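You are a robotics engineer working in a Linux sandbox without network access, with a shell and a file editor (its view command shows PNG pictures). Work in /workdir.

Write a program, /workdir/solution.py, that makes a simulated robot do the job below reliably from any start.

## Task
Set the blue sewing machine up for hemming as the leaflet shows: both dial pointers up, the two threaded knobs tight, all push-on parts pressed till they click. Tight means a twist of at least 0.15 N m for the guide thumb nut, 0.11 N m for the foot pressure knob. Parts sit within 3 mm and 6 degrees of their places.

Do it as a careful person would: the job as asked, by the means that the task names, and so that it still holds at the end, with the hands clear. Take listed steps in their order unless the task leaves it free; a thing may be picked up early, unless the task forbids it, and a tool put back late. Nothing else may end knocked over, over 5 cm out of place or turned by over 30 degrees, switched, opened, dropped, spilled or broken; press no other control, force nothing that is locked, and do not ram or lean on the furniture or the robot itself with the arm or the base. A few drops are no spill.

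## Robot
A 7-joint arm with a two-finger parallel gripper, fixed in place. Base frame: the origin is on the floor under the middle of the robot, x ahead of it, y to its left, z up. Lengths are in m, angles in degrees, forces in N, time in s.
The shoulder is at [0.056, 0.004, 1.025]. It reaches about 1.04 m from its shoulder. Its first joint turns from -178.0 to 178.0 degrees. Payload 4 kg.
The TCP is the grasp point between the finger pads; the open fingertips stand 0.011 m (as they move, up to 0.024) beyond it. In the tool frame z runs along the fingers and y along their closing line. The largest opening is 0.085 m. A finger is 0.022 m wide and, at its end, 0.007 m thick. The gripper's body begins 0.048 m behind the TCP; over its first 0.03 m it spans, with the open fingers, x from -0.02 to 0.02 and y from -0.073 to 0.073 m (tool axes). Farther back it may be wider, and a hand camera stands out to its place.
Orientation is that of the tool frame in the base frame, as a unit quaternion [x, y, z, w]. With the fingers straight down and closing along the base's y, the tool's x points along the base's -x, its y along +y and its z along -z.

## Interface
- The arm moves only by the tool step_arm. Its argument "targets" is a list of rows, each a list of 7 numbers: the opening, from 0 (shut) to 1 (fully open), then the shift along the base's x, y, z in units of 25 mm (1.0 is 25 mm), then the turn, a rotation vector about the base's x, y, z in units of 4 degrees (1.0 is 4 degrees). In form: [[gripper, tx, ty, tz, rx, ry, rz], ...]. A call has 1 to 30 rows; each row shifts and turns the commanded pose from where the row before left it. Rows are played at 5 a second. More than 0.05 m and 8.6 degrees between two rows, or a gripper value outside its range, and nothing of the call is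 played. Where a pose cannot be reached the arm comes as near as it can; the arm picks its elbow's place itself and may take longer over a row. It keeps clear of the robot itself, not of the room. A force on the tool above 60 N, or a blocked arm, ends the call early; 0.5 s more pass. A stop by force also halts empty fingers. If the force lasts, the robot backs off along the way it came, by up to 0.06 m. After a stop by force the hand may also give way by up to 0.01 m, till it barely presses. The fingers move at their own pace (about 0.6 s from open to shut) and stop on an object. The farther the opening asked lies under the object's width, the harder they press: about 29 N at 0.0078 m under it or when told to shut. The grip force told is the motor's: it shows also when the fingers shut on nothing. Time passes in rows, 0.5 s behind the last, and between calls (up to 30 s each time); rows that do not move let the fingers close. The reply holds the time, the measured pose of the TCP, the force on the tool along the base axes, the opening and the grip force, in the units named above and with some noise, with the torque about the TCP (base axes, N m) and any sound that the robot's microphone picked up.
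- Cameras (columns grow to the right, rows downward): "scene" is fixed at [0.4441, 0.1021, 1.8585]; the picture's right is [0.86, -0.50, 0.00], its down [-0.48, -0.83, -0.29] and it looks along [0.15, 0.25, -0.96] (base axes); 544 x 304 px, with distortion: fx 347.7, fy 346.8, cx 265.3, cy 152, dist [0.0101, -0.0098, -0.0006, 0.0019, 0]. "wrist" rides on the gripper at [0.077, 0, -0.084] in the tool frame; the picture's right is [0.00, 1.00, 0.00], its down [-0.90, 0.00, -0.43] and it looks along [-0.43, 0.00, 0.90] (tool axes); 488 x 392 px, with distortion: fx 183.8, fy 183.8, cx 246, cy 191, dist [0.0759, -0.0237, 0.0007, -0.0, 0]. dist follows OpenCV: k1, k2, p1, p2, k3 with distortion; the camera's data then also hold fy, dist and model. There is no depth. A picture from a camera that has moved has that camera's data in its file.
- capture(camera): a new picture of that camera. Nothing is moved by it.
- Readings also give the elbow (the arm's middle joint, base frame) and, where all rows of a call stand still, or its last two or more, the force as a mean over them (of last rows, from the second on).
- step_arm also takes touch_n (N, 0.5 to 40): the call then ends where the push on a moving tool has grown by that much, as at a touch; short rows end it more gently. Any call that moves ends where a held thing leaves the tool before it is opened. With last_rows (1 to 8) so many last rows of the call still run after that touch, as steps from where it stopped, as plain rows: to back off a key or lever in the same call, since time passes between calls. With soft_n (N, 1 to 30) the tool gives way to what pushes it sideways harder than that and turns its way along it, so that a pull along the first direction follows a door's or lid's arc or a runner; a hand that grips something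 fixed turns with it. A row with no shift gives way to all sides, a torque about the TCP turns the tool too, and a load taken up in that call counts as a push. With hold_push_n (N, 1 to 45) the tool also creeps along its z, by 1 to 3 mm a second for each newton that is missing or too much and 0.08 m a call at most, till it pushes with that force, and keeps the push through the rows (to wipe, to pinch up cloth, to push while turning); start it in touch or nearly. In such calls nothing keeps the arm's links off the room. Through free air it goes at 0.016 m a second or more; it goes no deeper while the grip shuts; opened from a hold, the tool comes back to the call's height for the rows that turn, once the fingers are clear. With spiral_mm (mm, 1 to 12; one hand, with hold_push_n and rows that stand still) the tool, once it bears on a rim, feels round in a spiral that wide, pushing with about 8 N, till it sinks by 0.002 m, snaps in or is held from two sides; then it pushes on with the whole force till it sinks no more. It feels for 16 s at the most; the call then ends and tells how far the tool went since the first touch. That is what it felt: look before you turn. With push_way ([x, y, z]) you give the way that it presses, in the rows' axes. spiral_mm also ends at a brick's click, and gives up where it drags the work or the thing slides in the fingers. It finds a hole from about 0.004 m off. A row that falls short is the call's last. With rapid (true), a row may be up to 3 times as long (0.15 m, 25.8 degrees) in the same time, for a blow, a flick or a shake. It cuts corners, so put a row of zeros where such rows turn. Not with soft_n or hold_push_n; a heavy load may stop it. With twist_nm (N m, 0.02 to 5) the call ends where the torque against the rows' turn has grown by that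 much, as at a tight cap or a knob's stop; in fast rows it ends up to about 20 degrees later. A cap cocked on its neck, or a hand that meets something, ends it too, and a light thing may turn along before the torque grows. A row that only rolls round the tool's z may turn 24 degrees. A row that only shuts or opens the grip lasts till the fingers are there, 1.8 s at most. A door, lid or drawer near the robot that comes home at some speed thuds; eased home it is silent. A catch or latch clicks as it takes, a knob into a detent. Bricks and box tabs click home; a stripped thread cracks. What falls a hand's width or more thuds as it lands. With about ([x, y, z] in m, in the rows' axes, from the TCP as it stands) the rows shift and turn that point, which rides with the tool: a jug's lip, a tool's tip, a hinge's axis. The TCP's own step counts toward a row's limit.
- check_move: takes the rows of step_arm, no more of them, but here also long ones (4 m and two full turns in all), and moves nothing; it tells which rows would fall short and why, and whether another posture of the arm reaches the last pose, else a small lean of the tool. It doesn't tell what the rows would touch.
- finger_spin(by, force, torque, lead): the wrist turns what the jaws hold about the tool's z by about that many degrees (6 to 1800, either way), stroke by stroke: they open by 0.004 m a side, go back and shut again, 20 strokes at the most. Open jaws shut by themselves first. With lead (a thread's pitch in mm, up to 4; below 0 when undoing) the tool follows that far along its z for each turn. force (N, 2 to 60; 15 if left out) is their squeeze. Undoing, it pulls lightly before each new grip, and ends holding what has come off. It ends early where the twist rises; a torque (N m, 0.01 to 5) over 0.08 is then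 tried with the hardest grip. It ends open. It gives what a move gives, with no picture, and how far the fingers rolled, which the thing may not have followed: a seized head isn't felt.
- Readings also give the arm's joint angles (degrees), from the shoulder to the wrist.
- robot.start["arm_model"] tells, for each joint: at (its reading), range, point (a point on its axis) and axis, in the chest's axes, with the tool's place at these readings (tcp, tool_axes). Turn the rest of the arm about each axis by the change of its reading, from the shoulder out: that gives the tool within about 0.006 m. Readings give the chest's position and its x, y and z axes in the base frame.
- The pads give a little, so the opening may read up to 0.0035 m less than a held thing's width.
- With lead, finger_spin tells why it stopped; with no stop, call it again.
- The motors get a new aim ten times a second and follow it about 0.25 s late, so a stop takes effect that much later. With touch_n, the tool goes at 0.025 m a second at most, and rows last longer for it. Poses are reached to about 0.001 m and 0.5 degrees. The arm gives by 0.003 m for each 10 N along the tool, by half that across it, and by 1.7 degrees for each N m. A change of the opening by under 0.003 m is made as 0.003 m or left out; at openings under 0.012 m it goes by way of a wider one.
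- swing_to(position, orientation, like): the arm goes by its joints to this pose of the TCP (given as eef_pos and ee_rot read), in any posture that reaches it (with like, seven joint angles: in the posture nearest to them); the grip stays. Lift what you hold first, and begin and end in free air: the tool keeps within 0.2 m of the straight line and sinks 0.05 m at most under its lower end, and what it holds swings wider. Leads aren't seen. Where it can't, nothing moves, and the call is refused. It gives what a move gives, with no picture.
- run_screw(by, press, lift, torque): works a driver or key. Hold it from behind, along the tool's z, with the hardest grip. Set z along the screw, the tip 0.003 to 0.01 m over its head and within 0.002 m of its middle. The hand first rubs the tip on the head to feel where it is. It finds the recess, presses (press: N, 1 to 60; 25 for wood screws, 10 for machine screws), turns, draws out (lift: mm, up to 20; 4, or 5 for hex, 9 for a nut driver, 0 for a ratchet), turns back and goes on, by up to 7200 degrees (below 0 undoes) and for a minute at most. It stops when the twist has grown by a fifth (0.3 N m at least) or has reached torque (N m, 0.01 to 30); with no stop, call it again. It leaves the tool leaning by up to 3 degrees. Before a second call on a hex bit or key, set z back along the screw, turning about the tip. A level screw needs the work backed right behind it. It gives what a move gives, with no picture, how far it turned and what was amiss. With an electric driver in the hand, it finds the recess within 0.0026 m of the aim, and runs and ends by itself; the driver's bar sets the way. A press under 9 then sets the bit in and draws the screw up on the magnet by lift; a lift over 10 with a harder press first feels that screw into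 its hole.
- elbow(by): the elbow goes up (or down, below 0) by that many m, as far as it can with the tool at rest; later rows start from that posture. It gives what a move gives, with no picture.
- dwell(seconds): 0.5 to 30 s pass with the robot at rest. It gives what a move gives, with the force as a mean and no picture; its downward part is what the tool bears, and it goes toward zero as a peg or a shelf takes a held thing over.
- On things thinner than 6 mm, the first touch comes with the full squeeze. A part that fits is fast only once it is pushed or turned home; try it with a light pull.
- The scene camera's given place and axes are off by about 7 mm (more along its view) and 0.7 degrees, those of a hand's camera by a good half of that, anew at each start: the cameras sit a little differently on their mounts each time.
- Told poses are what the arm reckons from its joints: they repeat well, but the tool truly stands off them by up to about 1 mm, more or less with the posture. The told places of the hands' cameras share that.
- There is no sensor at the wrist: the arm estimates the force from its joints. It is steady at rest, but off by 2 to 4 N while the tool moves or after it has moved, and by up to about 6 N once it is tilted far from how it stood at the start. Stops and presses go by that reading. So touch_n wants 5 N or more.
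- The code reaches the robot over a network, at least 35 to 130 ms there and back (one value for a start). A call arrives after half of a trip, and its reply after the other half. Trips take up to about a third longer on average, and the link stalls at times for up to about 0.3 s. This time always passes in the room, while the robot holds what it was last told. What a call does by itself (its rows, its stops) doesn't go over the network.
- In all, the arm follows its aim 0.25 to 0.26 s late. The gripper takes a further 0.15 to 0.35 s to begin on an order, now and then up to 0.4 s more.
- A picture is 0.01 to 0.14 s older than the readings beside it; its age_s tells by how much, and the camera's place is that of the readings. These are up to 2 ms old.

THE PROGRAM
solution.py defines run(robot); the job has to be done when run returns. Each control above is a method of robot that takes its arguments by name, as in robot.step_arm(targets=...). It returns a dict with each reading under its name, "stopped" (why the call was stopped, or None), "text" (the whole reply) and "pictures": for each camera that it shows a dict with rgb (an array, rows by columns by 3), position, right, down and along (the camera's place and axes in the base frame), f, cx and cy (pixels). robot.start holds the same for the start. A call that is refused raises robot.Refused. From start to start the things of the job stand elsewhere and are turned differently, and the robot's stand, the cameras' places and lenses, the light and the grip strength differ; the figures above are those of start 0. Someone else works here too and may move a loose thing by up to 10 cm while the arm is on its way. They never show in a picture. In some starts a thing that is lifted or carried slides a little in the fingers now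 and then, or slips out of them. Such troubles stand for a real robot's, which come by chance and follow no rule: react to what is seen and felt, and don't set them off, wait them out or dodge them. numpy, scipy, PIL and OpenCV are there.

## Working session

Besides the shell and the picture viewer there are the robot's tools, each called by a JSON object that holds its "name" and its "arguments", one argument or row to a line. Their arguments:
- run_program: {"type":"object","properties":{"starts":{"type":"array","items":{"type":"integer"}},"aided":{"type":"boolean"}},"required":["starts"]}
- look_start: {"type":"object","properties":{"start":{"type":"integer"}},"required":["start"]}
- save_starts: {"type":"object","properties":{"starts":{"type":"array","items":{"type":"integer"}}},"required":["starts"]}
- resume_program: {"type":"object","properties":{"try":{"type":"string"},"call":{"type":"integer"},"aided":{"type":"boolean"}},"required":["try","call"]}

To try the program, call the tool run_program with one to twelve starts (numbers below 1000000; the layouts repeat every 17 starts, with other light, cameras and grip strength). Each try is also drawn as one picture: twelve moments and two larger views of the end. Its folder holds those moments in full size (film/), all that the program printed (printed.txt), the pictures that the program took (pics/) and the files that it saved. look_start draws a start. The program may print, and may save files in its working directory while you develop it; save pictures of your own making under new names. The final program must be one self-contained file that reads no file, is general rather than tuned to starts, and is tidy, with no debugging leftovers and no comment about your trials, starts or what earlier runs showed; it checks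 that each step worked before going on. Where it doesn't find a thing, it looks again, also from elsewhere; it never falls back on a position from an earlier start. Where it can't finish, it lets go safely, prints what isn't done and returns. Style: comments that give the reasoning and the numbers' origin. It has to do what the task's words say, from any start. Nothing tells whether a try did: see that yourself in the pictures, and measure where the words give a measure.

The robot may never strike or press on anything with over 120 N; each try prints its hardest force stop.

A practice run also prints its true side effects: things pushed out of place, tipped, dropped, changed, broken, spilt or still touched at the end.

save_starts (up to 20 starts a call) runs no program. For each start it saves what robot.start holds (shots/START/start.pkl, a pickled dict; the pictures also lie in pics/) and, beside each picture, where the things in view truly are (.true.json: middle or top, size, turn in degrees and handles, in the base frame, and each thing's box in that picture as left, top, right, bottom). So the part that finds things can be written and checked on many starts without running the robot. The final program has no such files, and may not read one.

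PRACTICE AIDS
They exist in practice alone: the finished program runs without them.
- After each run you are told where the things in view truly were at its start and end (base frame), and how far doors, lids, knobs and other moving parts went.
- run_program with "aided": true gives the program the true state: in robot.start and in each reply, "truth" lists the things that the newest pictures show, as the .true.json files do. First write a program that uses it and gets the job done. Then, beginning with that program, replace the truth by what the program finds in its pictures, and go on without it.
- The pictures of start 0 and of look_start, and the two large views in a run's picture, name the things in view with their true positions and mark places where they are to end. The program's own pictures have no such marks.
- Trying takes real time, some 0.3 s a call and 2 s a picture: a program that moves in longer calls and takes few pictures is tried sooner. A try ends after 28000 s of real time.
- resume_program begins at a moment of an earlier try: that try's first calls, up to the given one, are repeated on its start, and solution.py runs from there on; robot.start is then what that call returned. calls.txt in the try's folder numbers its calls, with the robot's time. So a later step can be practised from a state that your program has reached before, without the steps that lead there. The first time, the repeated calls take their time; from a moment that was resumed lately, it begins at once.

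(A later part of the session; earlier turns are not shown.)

```bash
cd /workdir && cat src/a_geometry.py src/b_model.py
```

```text
"""Set the blue sewing machine up for hemming, in the order of its leaflet.

The machine is found in the scene picture and measured with the wrist camera,
whose seat on the hand is calibrated on the way. Each part is then looked at
from close by, gripped, fitted, and checked by its click or by touch. A part
that has been moved or has slipped is sought, set upright and taken again.

Lengths are in m and angles in degrees; poses are 4 x 4 matrices in the base
frame. The sizes of the machine, the parts and the hand were measured in
calibrated pictures.
"""
from dataclasses import dataclass, field, replace

import cv2
import numpy as np
from scipy.optimize import linear_sum_assignment
from scipy.sparse.csgraph import dijkstra
from scipy.spatial.transform import Rotation

X, Y, Z = np.eye(3)
TABLE = 0.74  # height of the table top, level with the foot of the arm


class Trouble(Exception):
    """A step did not work; it may be tried again."""


# ----------------------------------------------------------------- geometry

def unit(v):
    v = np.asarray(v, float)
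    return v / np.maximum(np.linalg.norm(v, axis=-1, keepdims=True), 1e-12)


def shift(offset):
    offset = np.asarray(offset, float)
    pose = np.tile(np.eye(4), offset.shape[:-1] + (1, 1))
    pose[..., :3, 3] = offset
    return pose


def turn(axis, degrees):
    """Rotation about an axis; an array of angles gives an array of poses."""
    angle = np.radians(degrees)[..., None, None]
    skew = np.zeros((4, 4))
    skew[:3, :3] = np.cross(np.eye(3), unit(axis))
    return np.eye(4) + np.sin(angle) * skew + (1 - np.cos(angle)) * (skew @ skew)


def nudge(change):
    """The pose for a shift and a rotation vector (radians), six numbers."""
    pose = shift(change[:3])
    pose[:3, :3] = Rotation.from_rotvec(change[3:6]).as_matrix()
    return pose


def apply(pose, points):
    points = np.asarray(points, float)
    moved = points @ np.swapaxes(pose[..., :3, :3], -1, -2)
    return moved + (pose[..., None, :3, 3] if pose.ndim > 2 and points.ndim > 1
                    else pose[..., :3, 3])


def inverse(pose):
    return np.linalg.inv(pose)


def flat_pose(x, y, z, yaw=0.0):
    return shift([x, y, z]) @ turn(Z, yaw)


def heading(vector):
    return np.degrees(np.arctan2(vector[..., 1], vector[..., 0]))


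def wrap(degrees):
    return (degrees + 180) % 360 - 180


def angle_between(a, b):
    return np.degrees(np.arccos(np.clip(np.sum(unit(a) * unit(b), -1), -1, 1)))


def pointing_down(azimuth, lean):
    """The hand pointing down with its camera towards `azimuth`. It leans about
    the closing line, its back towards the camera's side if `lean` is above 0."""
    return turn(Z, azimuth) @ turn(Y, lean) @ turn(X, 180.0)


@dataclass
class Solid:
    """A box; `rounding` of its edges along z makes it a cylinder."""
    frame: np.ndarray
    half: np.ndarray
    rounding: float = 0.0

    def distance(self, points):
        beyond = np.abs((points - self.frame[:3, 3]) @ self.frame[:3, :3]) - self.half
        x, y, z = beyond[..., 0] + self.rounding, beyond[..., 1] + self.rounding, beyond[..., 2]
        side = (np.hypot(np.maximum(x, 0), np.maximum(y, 0))
                + np.minimum(np.maximum(x, y), 0) - self.rounding)
        return (np.hypot(np.maximum(side, 0), np.maximum(z, 0))
                + np.minimum(np.maximum(side, z), 0))

    def placed(self, pose):
        return Solid(pose @ self.frame, self.half, self.rounding)

    def points(self, step=0.012):
        """A grid of points that fills the solid out to its surface."""
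        ticks = [np.linspace(-h, h, int(np.ceil(2 * h / step)) + 1) for h in self.half]
        grid = np.stack(np.meshgrid(*ticks), -1).reshape(-1, 3)
        if self.rounding:
            radius = np.maximum(np.hypot(grid[:, 0], grid[:, 1]), self.rounding)
            grid[:, :2] *= (self.rounding / radius)[:, None]
        return apply(self.frame, grid)


def box(x, y, z):
    """A box from its (low, high) limits along each axis."""
    limits = np.sort(np.array([x, y, z], float))
    return Solid(shift(limits.mean(1)), (limits[:, 1] - limits[:, 0]) / 2)


def cylinder(radius, z, x=0.0, y=0.0):
    return Solid(shift([x, y, np.mean(z)]), np.array([radius, radius, (z[1] - z[0]) / 2]), radius)


def distance_to(solids, points):
    """Signed distance of each point from the nearest solid, up to 0.1 m."""
    nearest = np.full(points.shape[:-1], 0.1)
    cloud = points.reshape(-1, 3)
    middle = (cloud.max(0) + cloud.min(0)) / 2
    spread = np.linalg.norm(cloud.max(0) - middle)
    for solid in solids:
        if solid.distance(middle) < spread + 0.1:
            nearest = np.minimum(nearest, solid.distance(points))
    return nearest


# ------------------------------------------------------------- hand and arm

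OPEN = 0.085
FINGER_HALF = 0.011
CAMERA = shift([0.077, 0, -0.084]) @ turn(Y, -25.5) @ turn(Z, 90.0)


def fingertip(gap):
    """How far the fingertips stand beyond the TCP. They ride on 57 mm links,
    which gives the stated 11 mm when open and 24 mm when shut."""
    swing = np.arcsin(gap / 2 / 0.0571 - 0.096)
    return 0.011 + 0.0571 * (np.cos(swing) - 0.7627)


def fingers(gap):
    tip, inner = fingertip(gap), gap / 2
    return [box(x, (side * inner, side * (inner + thick)), z)
            for side in (-1, 1)
            for x, thick, z in (((-FINGER_HALF, FINGER_HALF), 0.007, (tip - 0.01, tip)),
                                ((-FINGER_HALF, FINGER_HALF), 0.012, (tip - 0.042, tip - 0.01)))]


def hand_body(gap):
    """The finger links, the gripper's body and the camera with its bracket."""
    tip, inner = fingertip(gap), gap / 2
    elbow = 0.061 + 0.012 * gap / OPEN
    knuckle = inner + 0.028
    links = [box((-0.018, 0.018), (side * min(inner, 0.02 if k else 1), side * out), z)
             for side in (-1, 1)
             for k, (out, z) in enumerate((
                 (knuckle, (tip - 0.058, tip - 0.042)),
                 ((knuckle + elbow) / 2 + 0.004, (tip - 0.076, tip - 0.058)),
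                 (elbow, (tip - 0.102, tip - 0.076))))]
    return links + [box((-0.02, 0.02), (-0.025, 0.025), (-0.1, -0.048)),
                    cylinder(0.038, (-0.17, -0.098)),
                    box((-0.056, -0.036), (-0.014, 0.014), (-0.12, -0.083)),
                    box((0.05, 0.097), (-0.014, 0.014), (-0.118, -0.083)),
                    box((0.036, 0.077), (-0.046, 0.046), (-0.172, -0.135))]


def cloud(solids, step=0.012):
    return np.vstack([solid.points(step) for solid in solids])


class Kinematics:
    """The arm from robot.start["arm_model"]: shoulder and wrist are nearly ball joints."""

    SWIVELS = np.arange(-60.0, 61.0, 10.0)

    def __init__(self, start):
        model, chest = start["arm_model"], np.array(start["chest position"])
        self.at, self.range = np.array(model["at"]), np.array(model["range"])
        self.points, self.axes = np.array(model["point"]) + chest, unit(model["axis"])
        self.tool = shift(np.array(model["tcp"]) + chest)
        self.tool[:3, :3] = Rotation.from_matrix(np.array(model["tool_axes"]).T).as_matrix()
        self.shoulder = np.array([*self.points[0, :2], self.points[1, 2]])
        chain = [self.points[1], self.points[3], self.points[5], self.tool[:3, 3]]
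        self.upper, self.fore, self.hand = np.linalg.norm(np.diff(chain, axis=0), axis=1)

    def forward(self, q):
        """Tool poses, joint points and joint axes for postures (n x 7)."""
        pose = np.tile(np.eye(4), (len(q), 1, 1))
        points, axes = [], []
        for joint, (point, axis) in enumerate(zip(self.points, self.axes)):
            points.append(apply(pose, point))
            axes.append(pose[:, :3, :3] @ axis)
            pose = pose @ shift(point) @ turn(axis, q[:, joint] - self.at[joint]) @ shift(-point)
        return pose @ self.tool, np.stack(points, 1), np.stack(axes, 1)

    def refine(self, q, targets, rounds=8):
        """Postures near q that come as close to the target poses as the joints allow."""
        for _ in range(rounds):
            tool, points, axes = self.forward(q)
            spin = Rotation.from_matrix(targets[:, :3, :3] @ np.swapaxes(tool[:, :3, :3], 1, 2))
            error = np.hstack([targets[:, :3, 3] - tool[:, :3, 3], 0.3 * spin.as_rotvec()])
            rates = np.concatenate([np.cross(axes, tool[:, None, :3, 3] - points), 0.3 * axes], 2)
            normal = np.swapaxes(rates, 1, 2) @ rates + 2e-4 * np.eye(6)
            change = np.degrees(rates @ np.linalg.solve(normal, error[..., None]))[..., 0]
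            change /= np.maximum(1, np.abs(change).max(1, keepdims=True) / 15)
            q = np.clip(q + change, self.range[:, 0] + 2, self.range[:, 1] - 2)
        return q

    def postures(self, targets):
        """Elbow-up postures for poses (n x 4 x 4) with their costs, in closed form:
        one for each swivel of the elbow and each side to which the wrist can bend."""
        span = targets[:, :3, 3] - self.hand * targets[:, :3, 2] - self.shoulder
        reach, along = np.linalg.norm(span, axis=1)[:, None], unit(span)
        bend = (reach ** 2 - self.upper ** 2 - self.fore ** 2) / (2 * self.upper * self.fore)
        rise = (reach ** 2 + self.upper ** 2 - self.fore ** 2) / (2 * self.upper * reach)
        rise = np.arccos(np.clip(rise, -1, 1))[..., None]
        side = unit(np.cross(Z, along))
        swivel = np.radians(self.SWIVELS)[None, :, None]
        out = np.cos(swivel) * np.cross(along, side)[:, None] + np.sin(swivel) * side[:, None]
        upper = np.cos(rise) * along[:, None] + np.sin(rise) * out
        q1, q2 = heading(upper), angle_between(upper, Z)
        frame = turn(Z, q1) @ turn(Y, q2)
        q3 = -heading(np.einsum("nsi,nsij->nsj", span[:, None] - self.upper * upper,
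                                frame[..., :3, :3]))
        q4 = np.degrees(np.arccos(np.clip(bend, -1, 1))) + 0 * q3
        frame = frame @ turn(Z, -q3) @ turn(Y, q4)
        wrist = np.swapaxes(frame[..., :3, :3], -1, -2) @ (targets @ turn(Z, 180.0))[:, None, :3, :3]
        q5, q6 = -heading(wrist[..., :, 2]), angle_between(wrist[..., :, 2], Z)
        q7 = wrap(heading(wrist[..., 2, :]) + 180)
        q = np.concatenate([np.stack([q1, q2, q3, q4, q5, q6, q7], -1),
                            np.stack([q1, q2, q3, q4, wrap(q5 + 180), -q6, wrap(q7 + 180)], -1)], 1)
        # Near the stretched elbow and the straight wrist small moves need big joint turns.
        margin = np.minimum(q - self.range[:, 0], self.range[:, 1] - q)
        margin[..., 3] = np.minimum(margin[..., 3], q[..., 3] - 12)
        margin[..., 5] = np.minimum(margin[..., 5], np.abs(q[..., 5]) - 5)
        cost = ((np.maximum(0, 1 - margin / 20) ** 2).sum(-1) * 2
                + (np.tile(self.SWIVELS, 2) / 50) ** 2 + (q[..., 5] < 0))
        # The scene camera's pole stands behind the shoulder.
        usable = (margin.min(-1) > 4) & (np.abs(q[..., 0]) < 125) & (np.abs(q[..., 2]) < 100)
        return q, np.where(usable, cost, np.inf)

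    def link_clearance(self, solids, q):
        """Room between the solids and the arm's links, which taper at the wrist."""
        points = self.forward(q)[1]
        share = np.linspace(0, 1, 7)[None, :, None]
        spine = np.concatenate([points[:, a, None] * (1 - share) + points[:, b, None] * share
                                for a, b in ((2, 3), (3, 5), (5, 6))], 1)
        radius = np.r_[np.full(14, 0.058), 0.058, 0.052, 0.046, np.full(4, 0.04)]
        return (distance_to(solids, spine) - radius).min(1)


# -------------------------------------------------------------- the machine
# Its frame: on the table under the middle of the black patch on top,
# x towards the handwheel, y towards the leaflet.

BED, TOP = 0.055, 0.205
FRONT, RIGHT = -0.0432, 0.108  # the faces of the column
WELL, WELL_RIM = (-0.1425, -0.0785), 0.051
STUD, GUIDE_PIN = (-0.0705, -0.081), (-0.0435, -0.081)
KNOB_STUD = (-0.1425, -0.0027)
COVER_HOLES = (-0.092, -0.045, 0.023, 0.088)
DIAL_X, UPPER_SHAFT, LOWER_SHAFT = 0.0755, 0.1655, 0.098

MACHINE = [
    box((-0.189, 0.113), (-0.123, 0.044), (0, WELL_RIM)),  # the bed, and its rim round the recess
    box((-0.189, -0.166), (-0.123, 0.044), (0, BED)),
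    box((-0.119, 0.113), (-0.123, 0.044), (0, BED)),
    box((-0.166, -0.119), (-0.123, -0.1063), (0, BED)),
    box((-0.166, -0.119), (-0.0507, 0.044), (0, BED)),
    box((-0.21, 0.134), (-0.05, -0.025), (0, 0.008)),  # the lugs that bolt it down
    box((-0.169, -0.113), (FRONT, 0.034), (0.085, TOP)),  # head
    box((-0.153, -0.132), (-0.034, 0.005), (BED, 0.085)),  # presser foot
    box((-0.113, 0.042), (-0.034, 0.034), (0.135, TOP)),  # arm
    box((0.042, RIGHT), (FRONT, 0.037), (BED, TOP)),  # column
]
FITTINGS = [
    box((-0.021, -0.003), (0.034, 0.048), (0.166, 0.274)),  # thread hook
    box((RIGHT, 0.131), (-0.009, 0.001), (UPPER_SHAFT - 0.005, UPPER_SHAFT + 0.005)),
    cylinder(0.004, (BED, 0.071), *STUD),
    cylinder(0.004, (TOP, 0.216), *KNOB_STUD),
    *(cylinder(0.006, (TOP, top), x) for x, top in zip(COVER_HOLES, (0.217, 0.225, 0.217, 0.231))),
    *(box((DIAL_X - 0.004, DIAL_X + 0.004), (-0.058, FRONT), (z - 0.004, z + 0.004))
      for z in (UPPER_SHAFT, LOWER_SHAFT)),
]
# The leaflet, its stand and the wall, with 5 mm of play in where they stand.
FURNITURE = [
    box((-0.339, 0.135), (0.214, 0.5), (0.152, 0.171)),
    box((-0.326, -0.3), (0.22, 0.5), (0, 0.155)),
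    box((0.096, 0.122), (0.22, 0.5), (0, 0.155)),
    box((-0.32, 0.114), (0, 0.335), (-0.03, 0.008)).placed(shift([0, 0.251, 0.17]) @ turn(X, 54.0)),
    box((-1.0, 1.0), (0.45, 0.8), (0, 1.2)),
]
```

```bash
cd /workdir && cat src/c_motion.py
```

```text
# ------------------------------------------------------------------- motion

ROOMY = 0.022  # swing_to strays from the joints' straight line, so it needs this much room


def high_posture(bearing, roll):
    """The hand high over the table's near edge, where it can swing and turn freely."""
    return np.array([bearing, 12, 0, 72, 0, 85, roll])


class Motion:
    """Moves the arm among known solids and keeps its latest readings."""

    def __init__(self, robot):
        self.robot = robot
        self.reading = robot.start
        self.arm = Kinematics(robot.start)
        self.opening = OPEN  # the opening that is asked for
        self.load = []  # solids of the held part, in the tool frame
        self.heard = ""

    @property
    def tool(self):
        pose = shift(self.reading["eef_pos"])
        pose[:3, :3] = Rotation.from_quat(self.reading["ee_rot"]).as_matrix()
        return pose

    @property
    def joints(self):
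        return np.array(self.reading["joint angles"])

    @property
    def gap(self):
        return self.reading["finger_gap"]

    @property
    def force(self):
        return np.array(self.reading["wrist_force"])

    def call(self, control, **arguments):
        self.reading = getattr(self.robot, control)(**arguments)
        self.heard += self.reading["text"]
        return self.reading["stopped"]

    def play(self, rows, **options):
        """Play rows of (shift in m, rotation vector in degrees); tells why they stopped."""
        targets = [[self.opening / OPEN, *map(float, row[:3] / 0.025), *map(float, row[3:] / 4)]
                   for row in rows]
        for first in range(0, len(targets), 30):
            stopped = self.call("step_arm", targets=targets[first:first + 30], **options)
            if stopped:
                return stopped
        return None

    def rest(self, rows=1, **options):
        return self.play(np.zeros((rows, 6)), **options)

    def grip(self, opening):
        opening = float(np.clip(opening, 0, OPEN))
        if opening != self.opening:
            self.opening = opening
            self.rest()

    def follow(self, poses, begin=None, **options):
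        """Go through the poses, one a row. Rows count from the commanded pose, which has to be
        given as `begin` where a load has pushed the tool off it."""
        poses = np.array([self.tool if begin is None else begin, *poses])
        spins = Rotation.from_matrix(poses[1:, :3, :3] @ np.swapaxes(poses[:-1, :3, :3], 1, 2))
        rows = np.hstack([np.diff(poses[:, :3, 3], axis=0), spins.as_rotvec(degrees=True)])
        return self.play(rows, **options)

    def straight(self, target, stride=0.02, **options):
        """Go to a pose in a straight line, `stride` m a row."""
        tool = self.tool
        spin = Rotation.from_matrix(target[:3, :3] @ tool[:3, :3].T).as_rotvec(degrees=True)
        way = np.r_[target[:3, 3] - tool[:3, 3], spin]
        count = int(max(np.linalg.norm(way[:3]) / stride, np.linalg.norm(spin) / 8)) + 1
        return self.play(np.tile(way / count, (count, 1)), **options)

    def reach(self, target, stride=0.02, within=0.0004):
        """A straight move through free air that has to arrive."""
        for _ in range(2):
            if self.miss(target) > within and self.straight(target, stride):
                raise Trouble("the hand met something on its way")
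        if self.miss(target) > within + 0.003:
            raise Trouble("the hand fell short of its pose")

    def miss(self, target):
        """How far the tool is from a pose; a turn counts by its arc at 0.06 m."""
        error = inverse(target) @ self.tool
        return max(np.linalg.norm(error[:3, 3]), 0.06 * Rotation.from_matrix(error[:3, :3]).magnitude())

    def clearance(self, solids, q, points):
        tools = self.arm.forward(q)[0]
        return np.minimum(distance_to(solids, apply(tools, points)).min(1),
                          self.arm.link_clearance(solids, q))

    def rate(self, solids, ways):
        """The best posture and its cost for each way (n x k poses, joined by straight moves)."""
        q, cost = self.arm.postures(ways.reshape(-1, 4, 4))
        q, cost = q.reshape(*ways.shape[:2], -1, 7), cost.reshape(*ways.shape[:2], -1).max(1)
        cost[np.ptp(q, axis=1).max(-1) > 100] = np.inf  # a joint would pass through its end
        for _ in range(4):
            best = cost.argmin(1)
            chosen = q[np.arange(len(q)), :, best]
            room = self.arm.link_clearance(solids, chosen.reshape(-1, 7)).reshape(len(q), -1).min(1)
            costs = np.where(room > 0.006, cost.min(1), np.inf)
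            cost[room <= 0.006, best[room <= 0.006]] = np.inf
        return chosen[:, 0], costs

    def straight_ways_out(self, q):
        """Chains of postures that lead up, and back along the hand, while the arm reaches."""
        tool = self.arm.forward(q[None])[0][0]
        for way, count in ((Z, 7), (unit(Z - 2 * tool[:3, 2]), 4)):
            chain = [q]
            for step in range(1, count + 1):
                chain.append(self.arm.refine(chain[-1][None], (shift(0.05 * step * way) @ tool)[None])[0])
            yield [posture for posture in chain[1:] if posture[3] > 12]

    def winding_ways_out(self, solids, q, points):
        """Chains of small joint moves, each the best of many for height and room."""
        chance = np.random.default_rng(0)
        for liking in (1.5, 4.0):
            chain, room = [q], self.clearance(solids, q[None], points)[0]
            while len(chain) < 30 and self.arm.forward(chain[-1][None])[0][0, 2, 3] < TABLE + 0.36:
                moves = chance.normal(size=(60, 7)) * [0.6, 1, 1, 2, 2, 2, 4] * np.clip(room / 0.007, 1, 3)
                tries = np.clip(chain[-1] + moves, self.arm.range[:, 0] + 5, self.arm.range[:, 1] - 5)
                tries[:, 3] = np.maximum(tries[:, 3], 14)
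                rooms = self.clearance(solids, tries, points)
                worth = self.arm.forward(tries)[0][:, 2, 3] + liking * np.minimum(rooms, 0.03)
                for best in np.argsort(-worth)[:10]:
                    between = np.linspace(chain[-1], tries[best], 5)[1:]
                    if self.clearance(solids, between, points).min() > min(room - 0.0005, 0.005):
                        chain, room = chain + [tries[best]], rooms[best]
                        break
                else:
                    break
            yield chain[1:]

    def route(self, solids, begin, goal, points):
        """Legs (posture, posture, roomy) that lead from one posture to another by joint moves
        on which the tool's points stay clear, or None. Narrow places are left in short steps."""
        chains = []
        for ways_out in (self.straight_ways_out, lambda q: self.winding_ways_out(solids, q, points)):
            chains += [(end, chain) for end, q in enumerate((begin, goal)) for chain in ways_out(q)]
            legs = self.shortest(solids, [begin, goal], chains, points)
            if legs:
                return legs
        return None

    def junctions(self, ends):
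        """Postures in free air by which the arm may go from one end to the other."""
        return [high_posture(heading(tool[:3, 3] - self.arm.shoulder), end[6])
                for tool in self.arm.forward(ends)[0] for end in ends]

    def toll(self, q):
        """By how much more than its length a way through these postures counts."""
        return np.zeros(len(q))

    def shortest(self, solids, nodes, chains, points):
        """The shortest free way between two postures, over the chains and the junctions."""
        steps = set()
        for last, chain in chains:
            for posture in chain:
                steps |= {(last, len(nodes)), (len(nodes), last)}
                last, nodes = len(nodes), nodes + [posture]
        nodes = np.vstack(nodes + self.junctions(np.array(nodes[:2])))
        length = np.linalg.norm((nodes[:, None] - nodes) * [1, 1, 1, 1, 0.6, 0.6, 0.4], axis=2) + 15
        room = self.clearance(solids, nodes, points)
        # A quick look a third of the way from either end rules most legs out.
        thirds = ((2 * nodes[:, None] + nodes) / 3).reshape(-1, 7)
        tolls = self.toll(thirds).reshape(length.shape)
        fare = length * (1 + (tolls + tolls.T) / 2)
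        price = fare + 150 * (np.minimum.outer(room, room) < ROOMY)
        blocked = self.clearance(solids, thirds, points[::len(points) // 25]).reshape(price.shape) < 0.01
        price[blocked | blocked.T] = np.inf
        for leg in steps:
            price[leg] = fare[leg] * (1 - 10 / length[leg])
        roomy = {}
        while True:
            total, before = dijkstra(price, indices=0, return_predecessors=True)
            if not np.isfinite(total[1]):
                return None
            path = [1]
            while path[0]:
                path.insert(0, before[path[0]])
            legs = list(zip(path, path[1:]))
            unchecked = [leg for leg in legs if leg not in roomy]
            if not unchecked:
                return [(nodes[a], nodes[b], roomy[a, b]) for a, b in legs]
            a, b = unchecked[0]
            q = np.linspace(nodes[a], nodes[b], int(length[a, b] / 2.5) + 3)
            rooms = self.clearance(solids, q[::3], points[::5])
            if rooms.min() > 0.01 or (a, b) in steps:
                rooms = self.clearance(solids, q, points)
            roomy[a, b] = rooms.min() >= ROOMY and (a, b) not in steps
            if (a, b) in steps:
                needed = min(0.002, room[a] - 0.002 if a < 2 else 1, room[b] - 0.002 if b < 2 else 1)
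            else:
                needed = 0.01
                price[a, b] = fare[a, b] + (0 if roomy[a, b] else 150)
            if rooms.min() < needed:
                price[a, b] = price[b, a] = np.inf

    def travel(self, solids, target, posture):
        """Go to a pose in the given posture. False, with nothing moved, if there is no way."""
        goal = self.arm.refine(posture[None], target[None])[0]
        points = cloud(fingers(self.gap) + hand_body(self.gap) + self.load, 0.014)
        legs, pending = self.route(solids, self.joints, goal, points), []
        if legs is None:
            return False
        for a, b, roomy in legs:
            for begin, end in self.swings(a, b):
                if roomy:
                    self.glide(pending)
                    pending = []
                if not (roomy and self.swing(end)):
                    pending.append((begin, end))
        self.glide(pending)
        self.reach(target)
        return True

    def swings(self, a, b):
        """Split a joint move until each piece is within what swing_to accepts."""
        share = np.linspace(0, 1, 9)[:, None]
        track = self.arm.forward(a + share * (b - a))[0][:, :3, 3]
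        bulge = np.linalg.norm(track - track[0] - share * (track[-1] - track[0]), axis=1).max()
        if bulge < 0.12 and track[:, 2].min() > track[[0, -1], 2].min() - 0.03:
            return [(a, b)]
        return self.swings(a, (a + b) / 2) + self.swings((a + b) / 2, b)

    def swing(self, q):
        """Go to a posture by the joints; False if the robot's own planner declines."""
        pose = self.arm.forward(q[None])[0][0]
        try:
            stopped = self.call("swing_to", position=pose[:3, 3].tolist(), like=q.tolist(),
                                orientation=Rotation.from_matrix(pose[:3, :3]).as_quat().tolist())
        except self.robot.Refused:
            return False
        if stopped:
            raise Trouble("the arm met something on its way")
        return True

    def glide(self, moves):
        """Lead the tool, row by row, along the way that these joint moves would take it."""
        poses = []
        for a, b in moves:
            fine = self.arm.forward(np.linspace(a, b, 21))[0]
            steps = np.linalg.norm(np.diff(fine[:, :3, 3], axis=0), axis=1) / 0.026
            spins = Rotation.from_matrix(fine[1:, :3, :3] @ np.swapaxes(fine[:-1, :3, :3], 1, 2))
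            count = int(20 * max(steps.max(), np.degrees(spins.magnitude().max()) / 7)) + 1
            if not poses:
                self.reach(fine[0], within=0.004)
            poses.extend(self.arm.forward(np.linspace(a, b, count + 1)[1:])[0])
        if poses and self.follow(poses):
            raise Trouble("the hand met something on its way")
```

```bash
cd /workdir && cat src/d_vision.py src/e_parts.py
```

```text
# ------------------------------------------------------------------- vision
# An outline is an n x 4 x 3 array. For each of its points it holds the place, the
# direction of the edge, the outward direction, and the weights of red, green and
# blue by which the inside exceeds the outside (all zero where that is not known).

ANY, DARKER, LESS_BLUE, LESS_YELLOW = (0, 0, 0), (-0.6, -0.6, -0.6), (1, 0, -1), (-0.5, 0, 1)


def outline(points, along, out, contrast):
    return np.stack(np.broadcast_arrays(points, unit(along), unit(out), np.array(contrast, float)), 1)


def ring(radius, z, x=0.0, y=0.0, contrast=ANY):
    count = int(np.clip(radius / 0.0004, 10, 48))
    out = turn(Z, np.arange(count) * 360 / count)[:, :3, 0]
    return outline([x, y, z] + radius * out, np.cross(Z, out), out, contrast)


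def line(a, b, out, contrast=ANY, step=0.004):
    a, b = np.array(a, float), np.array(b, float)
    count = max(3, int(np.linalg.norm(b - a) / step))
    return outline(a + (np.arange(count)[:, None] + 1) / (count + 1) * (b - a), b - a, out, contrast)


def polygon(corners, z, contrast=ANY, step=0.004):
    """A level outline through corners that run anticlockwise."""
    corners = np.c_[corners, np.full(len(corners), z)]
    return np.vstack([line(a, b, np.cross(b - a, Z), contrast, step)
                      for a, b in zip(corners, np.roll(corners, -1, 0))])


def rectangle(x, y, z, contrast=ANY, step=0.004):
    return polygon([(x[0], y[0]), (x[1], y[0]), (x[1], y[1]), (x[0], y[1])], z, contrast, step)


def moved(pose, edges):
    edges = edges.copy()
    edges[:, :3] = edges[:, :3] @ pose[:3, :3].T
    edges[:, 0] += pose[:3, 3]
    return edges


def contour(solid, eye):
    """The outline of a solid as seen from `eye`: a box's edges, or a cylinder's rims and flanks."""
    x, y, z = solid.half
    if solid.rounding:
        eye = apply(inverse(solid.frame), eye)
        aside = np.degrees(np.arccos(x / max(x, np.hypot(*eye[:2]))))
        corners = x * turn(Z, heading(eye) + np.array([-aside, aside]))[:, :3, 0]
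        edges = [ring(x, -z), ring(x, z)]
    else:
        corners = np.array([(-x, -y, 0), (x, -y, 0), (x, y, 0), (-x, y, 0)])
        edges = [polygon(corners[:, :2], height, step=0.003) for height in (-z, z)]
    if z > 0.003:
        edges += [line(corner - z * Z, corner + z * Z, corner, step=0.002) for corner in corners]
    return moved(solid.frame, np.vstack(edges))


class View:
    """A picture with its camera. A wrist picture also knows the hand that is in it."""

    def __init__(self, picture, tcp=None, hand=(), mount=np.eye(4)):
        self.rgb = picture["rgb"].astype(np.float32)
        self.focal = np.array([picture["f"], picture.get("fy", picture["f"])])
        self.centre = np.array([picture["cx"], picture["cy"]])
        self.dist = np.array(picture.get("dist", np.zeros(5)))
        self.told = shift(picture["position"])
        axes = np.array([picture["right"], picture["down"], picture["along"]]).T
        self.told[:3, :3] = Rotation.from_matrix(axes).as_matrix()
        if tcp is not None:
            # Counting from the TCP's reading keeps seeing and moving in one frame.
            self.tool = self.told @ inverse(CAMERA)
            self.tool[:3, 3] = tcp
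            self.told = self.tool @ CAMERA
        self.hand = [solid.placed(self.tool) for solid in hand]
        self.seat(mount)
        self.mask_hand()

    def seat(self, mount):
        """Correct the camera's told pose by how it truly sits on its mount."""
        self.pose = self.told @ mount
        self.eye = self.pose[:3, 3]

    def mask_hand(self):
        self.free = self.uncovered(self.hand, 4)

    def uncovered(self, solids, margin):
        """A mask of the pixels on which none of the solids shows."""
        covered = np.zeros(self.rgb.shape[:2], np.uint8)
        for solid in solids:
            points = solid.points(max(0.008, solid.half.max() / 6))
            points = points[(points - self.eye) @ self.pose[:3, 2] > 0.02]
            if len(points):
                cv2.fillConvexPoly(covered, cv2.convexHull(self.project(points).astype(np.int32)), 1)
        free = 1 - cv2.dilate(covered, np.ones((2 * margin + 1,) * 2)).astype(np.float32)
        free[:3] = free[-3:] = free[:, :3] = free[:, -3:] = 0
        return free

    def project(self, points):
        """Pixels of base-frame points; those behind or far beside land outside."""
        local = (points - self.eye) @ self.pose[:3, :3]
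        flat = local[..., :2] / np.maximum(local[..., 2:], 1e-3)
        r2 = np.minimum((flat ** 2).sum(-1, keepdims=True), 3.0)
        k1, k2, p1, p2, k3 = self.dist
        cross = 2 * flat[..., :1] * flat[..., 1:]
        bent = (flat * (1 + r2 * (k1 + r2 * (k2 + r2 * k3)))
                + cross * [p1, p2] + (r2 + 2 * np.minimum(flat ** 2, 3.0)) * [p2, p1])
        return bent * self.focal + self.centre

    def sample(self, pixels, image=None, method=cv2.INTER_LINEAR):
        grid = np.clip(pixels, -99, 9999).reshape(len(pixels), -1, 2).astype(np.float32)
        values = cv2.remap(self.rgb if image is None else image, grid, None, method)
        return values.reshape(pixels.shape[:-1] + values.shape[2:])

    def sees(self, points, solids=()):
        """Which points are in the picture, and hidden neither by the hand nor by a solid."""
        seen = self.sample(self.project(points), self.free) > 0.99
        if seen.any() and len(solids):
            away = np.r_[0.002:0.02:0.003, 0.02:0.3:0.012][:, None, None]
            towards = self.eye - points[seen]
            rays = points[seen] + away * unit(towards)
            before = away[..., 0] < np.linalg.norm(towards, axis=-1)
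            seen[seen] = ~((distance_to(solids, rays) < -0.0006) & before).any(0)
        return seen

    def trace(self, edges, reach):
        """Look across each outline point for the strongest edge within `reach` pixels.
        Gives its pixel, the normal there, and how clearly (0 to 1) it runs as it should."""
        at = self.project(edges[:, 0])
        along = unit(self.project(edges[:, 0] + 1e-4 * edges[:, 1]) - at)
        normal = along[:, ::-1] * [1, -1]
        outward = self.project(edges[:, 0] + 1e-4 * edges[:, 2]) - at
        normal *= np.where((normal * outward).sum(1, keepdims=True) < 0, -1, 1)
        steps = np.arange(-reach - 1, reach + 1.01, 0.25)
        grid = (at[:, None, None] + steps[:, None, None] * normal[:, None, None]
                + np.array([[-0.8], [0], [0.8]]) * along[:, None, None])
        profile = self.sample(grid, method=cv2.INTER_CUBIC).mean(2)
        drop = (profile[:, :-6] - profile[:, 6:]) / (profile.mean(1, keepdims=True) + 12)
        strength = np.where(edges[:, 3].any(1)[:, None], np.einsum("nsc,nc->ns", drop, edges[:, 3]),
                            np.linalg.norm(drop, axis=2))
        peak = strength[:, 1:-1].argmax(1) + 1
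        low, top, high = (strength[np.arange(len(at)), peak + k] for k in (-1, 0, 1))
        between = np.clip(0.5 * (low - high) / np.minimum(low - 2 * top + high, -1e-9), -1, 1)
        found = at + (steps[peak + 3] + 0.25 * between)[:, None] * normal
        ends = self.sample(found[:, None] + np.array([[-0.75], [0.75]]) * along[:, None])
        lengthwise = np.linalg.norm((ends[:, 0] - ends[:, 1]) / (ends.mean(1) + 12), axis=1)
        clear = np.clip(1 - (2 * lengthwise ** 2 + 0.05 ** 2) / np.maximum(top, 0.01) ** 2, 0, 1)
        return found, normal, clear * (top >= np.maximum(low, high))


def fit_edges(scene, spread, reaches):
    """Find the unknowns for which the outlines of `scene(unknowns)`, pairs of view and
    outline, lie on the pictures' edges. `spread` is how far each may be from zero.
    Gives the unknowns and, for each pair, the share of points that lie on an edge."""
    values, probes = np.zeros(len(spread)), np.diag(spread) / 100
    for reach in reaches:
        traced = [view.trace(edges, reach) for view, edges in scene(values)]

        def gaps(values):
            return [((view.project(edges[:, 0]) - at) * normal).sum(1)
                    for (view, edges), (at, normal, _) in zip(scene(values), traced)]

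        gap, clear = np.concatenate(gaps(values)), np.concatenate([trace[2] for trace in traced])
        slopes = np.array([np.concatenate(gaps(values + probe)) - gap for probe in probes]).T * 100
        change = np.zeros(len(spread))
        for _ in range(8):
            # Points that caught a wrong edge lose their weight; a pixel is good to about 0.5.
            weight = 4 * clear / (1 + ((gap + slopes @ change) / max(0.4, reach / 4)) ** 2)
            change = -np.linalg.solve(slopes.T * weight @ slopes + np.eye(len(spread)),
                                      slopes.T * weight @ gap + values / spread)
        values = values + change * spread
    return values, np.array([np.mean(np.sqrt(trace[2]) * np.exp(-gap ** 4))
                             for gap, trace in zip(gaps(values), traced)])


def freedom(*spreads):
    """The moves for `align`: shifts along and turns (radians) about a thing's own axes."""
    return np.diag(spreads)[np.flatnonzero(spreads)]


def align(views, outline_from, pose, moves, solids=(), reaches=(2.5, 1.5)):
    """Lay a thing's outline, which may depend on where it is seen from, on the pictures. `moves`
    are the likely changes of its pose. Gives the pose and the share of the outline that fits."""
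    shown = [(view, outline_from(apply(inverse(pose), view.eye))) for view in views]
    shown = [(view, edges[view.sees(moved(pose, edges)[:, 0], solids)]) for view, edges in shown]
    shown = [(view, seen) for view, seen in shown if len(seen) >= 6]
    if not shown:
        return pose, 0.0

    def scene(values):
        return [(view, moved(pose @ nudge(values @ moves), seen)) for view, seen in shown]

    values, shares = fit_edges(scene, np.ones(len(moves)), reaches)
    return pose @ nudge(values @ moves), np.average(shares, weights=[len(seen) for _, seen in shown])


# ---------------------------------------------------------------- the parts
# A part's frame stands under its middle as it lies there, z up.

@dataclass
class Look:
    """What a part looks like."""
    edges: np.ndarray  # its outline
    top: float  # height of the face by which it is sought
    face: np.ndarray  # points of that face
    colour: tuple  # usual value and spread of each of the `shades` there
    hole: float = 0.0  # log of the brightness in its middle against that of the face
    turns: int = 0  # after how many degrees its outline repeats; 0 if it is round
    depth: float = 0.007  # how far under `top` its edges count in a search


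# Redness, yellowness and lightness against the table, as medians over many pictures.
BLACK = ((-0.05, -0.05, -0.8), (0.12, 0.08, 0.55))
CREAM = ((-0.03, 0.02, 0.4), (0.08, 0.05, 0.45))
IVORY = ((-0.03, 0.12, 0.4), (0.08, 0.04, 0.45))
STEEL = ((-0.08, -0.04, 0.3), (0.08, 0.035, 0.55))
BRASS = ((0.15, 0.58, 0.1), (0.1, 0.17, 0.6))
AMBER = ((0.2, 0.9, 0.0), (0.12, 0.35, 0.5))
RED = ((0.9, -0.62, -0.4), (0.22, 0.2, 0.4))
BLUE = ((-0.29, -0.32, -0.75), (0.12, 0.12, 0.45))
WOOD = ((0.12, 0.22, 0.25), (0.1, 0.1, 0.4))


def round_look(radius, top, colour, bore=0.0, hole=0.0, more=(), contrast=ANY, foot=False):
    """A round part with a flat top, perhaps with a bore. Where top and side are of one
    shade, the edge of its `foot` shows better than the near edge of its top."""
    rings = ([ring(radius, z, contrast=contrast) for z in (top, 0)[:1 + foot]]
             + [ring(bore, top)] * bool(bore) + list(more))
    return Look(np.vstack(rings), top, ring((radius + bore) / 2, top)[:, 0], colour, hole)


def dial_look(colour):
    pointer = polygon([(0.0035, -0.005), (0.02, 0), (0.0035, 0.005)], 0.018, DARKER, 0.0015)
    return replace(round_look(0.021, 0.018, colour, more=[pointer]), turns=360)


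def flat_look(x, y, top, colour, more, turns, step=0.004):
    """A part with a rectangular top."""
    face = rectangle(np.add(x, (0.004, -0.004)), np.add(y, (0.004, -0.004)), top)[:, 0]
    return Look(np.vstack([rectangle(x, y, top, step=step), *more]), top, face, colour, np.nan, turns)


ALL_ROUND = tuple(range(-180, 180, 15))
LEANS = (0, -12, 12, -24, 24, -36, 36, -48)


@dataclass(frozen=True)
class Hold:
    """Where the fingers take a part."""
    width: float  # between the pads
    low: float  # height of the lowest fingertip
    sides: tuple = ALL_ROUND  # azimuths from which the hand may come
    x: float = 0.0
    play: float = 0.006  # how far the pads may be set off along their width
    on_corner: bool = False  # a leaning hand has its lowest corner right on the axis

    def grasps(self, lean, aside):
        """The tool pose for each side. The more the hand leans, the nearer the pads'
        lowest corner comes to the part's axis, so that they keep a long contact."""
        pose, side = pointing_down(0.0, lean), np.sign(lean)
        offset = FINGER_HALF * np.cos(np.radians(lean)) * max(0, 1 - abs(lean) / 50) * (not self.on_corner)
        corner = apply(pose, [side * FINGER_HALF, 0, fingertip(self.width)])
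        pose = shift([side * offset + aside, 0, self.low] - corner) @ pose
        return shift(self.x * X) @ turn(Z, np.array(self.sides, float)) @ pose


@dataclass(eq=False)
class Part:
    name: str
    shape: list  # solids
    look: Look
    seat: np.ndarray = None  # where it belongs, in the machine's frame
    entry: float = 0.0  # how far before its seat it meets its pin or socket
    holds: tuple = ()  # the first serves to fit it, the others only to move it
    leans: tuple = LEANS  # of the hand, for fitting it
    rests: float = 0.0  # height of its foot over the table, where it lies
    drop: float = 0.0  # it is let go this much early: over a narrow well, or on top of its thread
    clicks: bool = False
    twist: float = 0.0  # N m, if it is screwed on
    feel: tuple = None  # x and z of the spot where a fingertip can feel that it is seated
    falls: tuple = (90, 180)  # tilts about its y at which it rests, and looks other than upright
    waist: tuple = None  # x, z and width of the place where it is taken when it has fallen
    inner: np.ndarray = field(default_factory=lambda: np.eye(4))  # see `fallen`

    @property
    def keyed(self):
        return self.look.turns > 0

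    @property
    def height(self):
        return cloud(self.shape)[:, 2].max()

    @property
    def radius(self):
        return np.linalg.norm(cloud(self.shape)[:, :2], axis=1).max()

    def at(self, pose):
        return [solid.placed(pose) for solid in self.shape]

    def outline(self, eye):
        """Its edges as seen from a point of its frame."""
        if abs(self.inner[2, 2]) > 0.999:
            return self.look.edges
        return np.vstack([contour(solid, eye) for solid in self.shape])


def disc(name, radius, height, look, seat, entry, low, **more):
    usual = dict(holds=(Hold(2 * radius, low),), feel=(0, height), waist=(0, height / 2, 2 * radius))
    return Part(name, look=look, seat=seat, entry=entry,
                **{"shape": [cylinder(radius, (0, height))], **usual, **more})


def reel(radius, core, height, flange):
    return [cylinder(radius, (0, flange)), cylinder(core, (flange, height - flange)),
            cylinder(radius, (height - flange, height))]


def on_top(hole, height):
    return shift([COVER_HOLES[hole], 0.0003, TOP + height])


def on_front(height):
    """A dial's seat: its face to the front and its pointer, the part's x, up."""
    return shift([DIAL_X, FRONT - 0.002, height]) @ turn(X, 90.0) @ turn(Z, 90.0)


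CASE = disc("bobbin case", 0.016, 0.0145, round_look(0.016, 0.0145, BLACK, 0.0113, np.nan, foot=True),
            shift([*WELL, 0.036]), 0.015, 0.008, drop=0.0115, feel=(0.0135, 0.0145))
BOBBIN = disc("wound bobbin", 0.0102, 0.012, round_look(0.0102, 0.012, IVORY, 0.0029, -0.6),
              shift([*WELL, 0.0375]), 0.0135, 0.005, drop=0.0095, falls=(90,))
LID = Part("bobbin cover",
           [box((-0.023, 0.023), (-0.027, 0.027), (0, 0.004)),
            box((-0.002, 0.002), (-0.012, 0.012), (0.004, 0.012))],
           flat_look((-0.023, 0.023), (-0.027, 0.027), 0.004, STEEL, [], 180, 0.003),
           shift([*WELL, WELL_RIM]), 0.004, (Hold(0.004, 0.0055, (-90, 90), play=0),), rests=0.012,
           clicks=True, feel=(0, 0.012), falls=(159,), waist=(0, 0.002, 0.054))
GUIDE = Part("hem guide",
             [box((-0.036, 0.039), (-0.011, 0.011), (0, 0.003)),
              box((-0.039, -0.036), (-0.028, 0.028), (0, 0.016))],
             flat_look((-0.036, 0.039), (-0.011, 0.011), 0.003, STEEL,
                       [ring(0.0035, 0.003, 0.0023), ring(0.003, 0.003, 0.0293),
                        rectangle((-0.039, -0.036), (-0.028, 0.028), 0.016)], 360, 0.003),
             shift([STUD[0] - 0.0015, STUD[1], BED]), 0.016,
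             (Hold(0.003, 0.005, (-90, 90), -0.0375, 0.012), Hold(0.056, 0.002, (0, 180), -0.0375, 0)),
             feel=(0.015, 0.003), falls=(190,), waist=(-0.0375, 0.008, 0.056))
NUT = disc("guide thumb nut", 0.0115, 0.011, round_look(0.0113, 0.011, BRASS, 0.0033, -0.6, foot=True),
           shift([*STUD, BED + 0.003]), 0.013, 0.003, leans=(24, 30, -24, -36), drop=0.006, twist=0.15,
           feel=(-0.007, 0.011), falls=(90,))
LENGTH_DIAL = disc("length dial", 0.0215, 0.018, dial_look(RED), on_front(LOWER_SHAFT), 0.011, 0.004,
                   leans=(-24, -36, -48, -60), clicks=True)
STITCH_DIAL = replace(LENGTH_DIAL, name="stitch dial", look=dial_look(CREAM), seat=on_front(UPPER_SHAFT))
HANDWHEEL = disc("small handwheel", 0.0275, 0.022, round_look(0.027, 0.022, CREAM, 0.0115, -0.1),
                 shift([RIGHT + 0.0068, KNOB_STUD[1], UPPER_SHAFT]) @ turn(Y, 90.0), 0.0155, 0.004,
                 leans=(-36, -48, -56, -64), clicks=True)
COVER = Part("top cover", [box((-0.109, 0.109), (-0.028, 0.028), (0, 0.012))],
             flat_look((-0.109, 0.109), (-0.028, 0.028), 0.012, CREAM,
                       [ring(r, 0.012, x + 0.001, contrast=DARKER)
                        for x, r in zip(COVER_HOLES, (0.0065, 0.0055) * 2)], 360, 0.006),
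             shift([-0.0014, 0.0003, TOP]), 0.026,
             tuple(Hold(0.056, 0.003, (0, 180), x, 0) for x in (0.028, 0, -0.028)),
             feel=(-0.068, 0.012), falls=())
KNOB = disc("foot pressure knob", 0.0125, 0.018,
            round_look(0.012, 0.018, BLACK, contrast=DARKER, foot=True),
            shift([*KNOB_STUD, TOP]), 0.011, 0.006, drop=0.006, twist=0.11)
POST = Part("thread guide post",
            [cylinder(0.003, (0, 0.012)), cylinder(0.008, (0.012, 0.014)),
             cylinder(0.004, (0.014, 0.03)), cylinder(0.0075, (0.03, 0.037))],
            round_look(0.0075, 0.037, STEEL, more=[ring(0.008, 0.014)]),
            on_top(0, 0.002), 0.01, (Hold(0.015, 0.022),), rests=0.008, clicks=True,
            feel=(0, 0.037), falls=(90,), waist=(0, 0.032, 0.015))
TENSION = disc("tension wheel", 0.0115, 0.014, round_look(0.0113, 0.014, AMBER, foot=True),
               on_top(1, 0.013), 0.007, 0.004, clicks=True)
BARE_BOBBIN = disc("bare steel bobbin", 0.01, 0.012, round_look(0.0101, 0.012, STEEL, 0.0029, -0.6),
                   on_top(3, 0.013), 0.013, 0.002, shape=reel(0.01, 0.005, 0.012, 0.0015),
                   feel=None, falls=(90,))
SPOOL_PIN = Part("spool pin",
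                 [cylinder(0.003, (0, 0.012)), cylinder(0.009, (0.012, 0.014)),
                  cylinder(0.0033, (0.014, 0.075)), cylinder(0.002, (0.075, 0.087))],
                 replace(round_look(0.009, 0.014, CREAM, contrast=LESS_YELLOW), hole=np.nan),
                 on_top(2, 0.002), 0.01, (Hold(0.0065, 0.016, play=0),), rests=0.008, clicks=True,
                 feel=(0, 0.087), falls=(95.5,), waist=(0, 0.03, 0.0065))
FELT = disc("spool felt", 0.016, 0.005, round_look(0.016, 0.005, RED, 0.0038, np.nan, foot=True),
            on_top(2, 0.015), 0.074, 0.0, holds=(Hold(0.032, 0.0003, play=0, on_corner=True),),
            rests=0.012, feel=None, falls=())
SPOOL = Part("hemming thread spool", reel(0.016, 0.0145, 0.056, 0.003),
             round_look(0.016, 0.056, IVORY, 0.0036, -0.6),
             on_top(2, 0.02), 0.069, (Hold(0.032, 0.03), Hold(0.032, 0.042)),
             falls=(90,), waist=(0, 0.028, 0.0305))
CAP = Part("spool cap", [cylinder(0.0167, (0, 0.004)), cylinder(0.0075, (0.004, 0.014))],
           replace(round_look(0.0165, 0.004, BLUE, more=[ring(0.0023, 0.014, contrast=DARKER)]), hole=np.nan),
           on_top(2, 0.076), 0.011, (Hold(0.015, 0.005),), clicks=True,
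           feel=(0, 0.014), falls=(132.6, 180), waist=(0, 0.002, 0.0334))

# In the order of the leaflet.
PARTS = (CASE, BOBBIN, LID, GUIDE, NUT, LENGTH_DIAL, STITCH_DIAL, HANDWHEEL, COVER, KNOB,
         POST, TENSION, BARE_BOBBIN, SPOOL_PIN, FELT, SPOOL, CAP)
DIALS = (LENGTH_DIAL, STITCH_DIAL)
PEGGED = (POST, SPOOL_PIN)  # these two stand only in their holes in the rack
# The parts that lie raised are on a wooden rack with two decks.
RACK = Part("rack", [box((-0.06, 0.06), (-0.06, 0.06), (0, 0.012)), box((-0.06, 0.06), (0.02, 0.06), (0, 0.019))],
            flat_look((-0.0585, 0.0585), (0.0205, 0.0595), 0.018, WOOD,
                      [rectangle((-0.0585, 0.052), (-0.056, 0.0205), 0.012, step=0.006)], 360, 0.006))


def fallen(part, tilt):
    """A part that has tipped over about its y, described as a part of its own. Its frame
    stands level under the waist, and `inner` is the pose of the true part in it."""
    x, z, width = part.waist
    inner = turn(Y, float(tilt)) @ shift([-x, 0, -z])
    rise = -cloud(part.at(inner))[:, 2].min()
    inner = shift(rise * Z) @ inner
    shape = part.at(inner)
    if tilt == 180:  # all but the case show their socket underneath
        socket = (0.0033, -0.6) if part is not CASE else (0.0, 0.0)
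        look = round_look(width / 2 - 0.0003, part.height, part.look.colour, *socket,
                          foot=part in (CASE, KNOB, TENSION))
    else:
        edges = np.vstack([contour(solid, 0.3 * Z) for solid in shape])
        above = edges[:, 0] + np.arange(0.002, 0.03, 0.002)[:, None, None] * Z
        edges = edges[(distance_to(shape, above).min(0) > -0.0006) & (abs(edges[:, 1, 2]) < 0.7)]
        # Points well inside it show its colour from wherever it is seen.
        core = cloud([Solid(solid.frame, solid.half / 2, solid.rounding / 2) for solid in shape], 0.005)
        look = Look(edges, edges[:, 0, 2].max(), core, part.look.colour, np.nan, 360, 1.0)
    hold = Hold(width, max(0.0015, rise - 0.01), ALL_ROUND if tilt == 180 else (0, 180), play=0)
    return replace(part, shape=shape, look=look, holds=(hold,), inner=inner, rests=0.0)


STANCES = {part: [part] + [fallen(part, tilt) for tilt in part.falls] for part in PARTS}


def stance_of(part, pose):
    """The way in which a part lies at this pose, and the level frame of that stance."""
    tilt = angle_between(pose[:3, 2], Z)
    stance = min(STANCES[part], key=lambda stance: abs(angle_between(stance.inner[:3, 2], Z) - tilt))
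    return stance, pose @ inverse(stance.inner)
```

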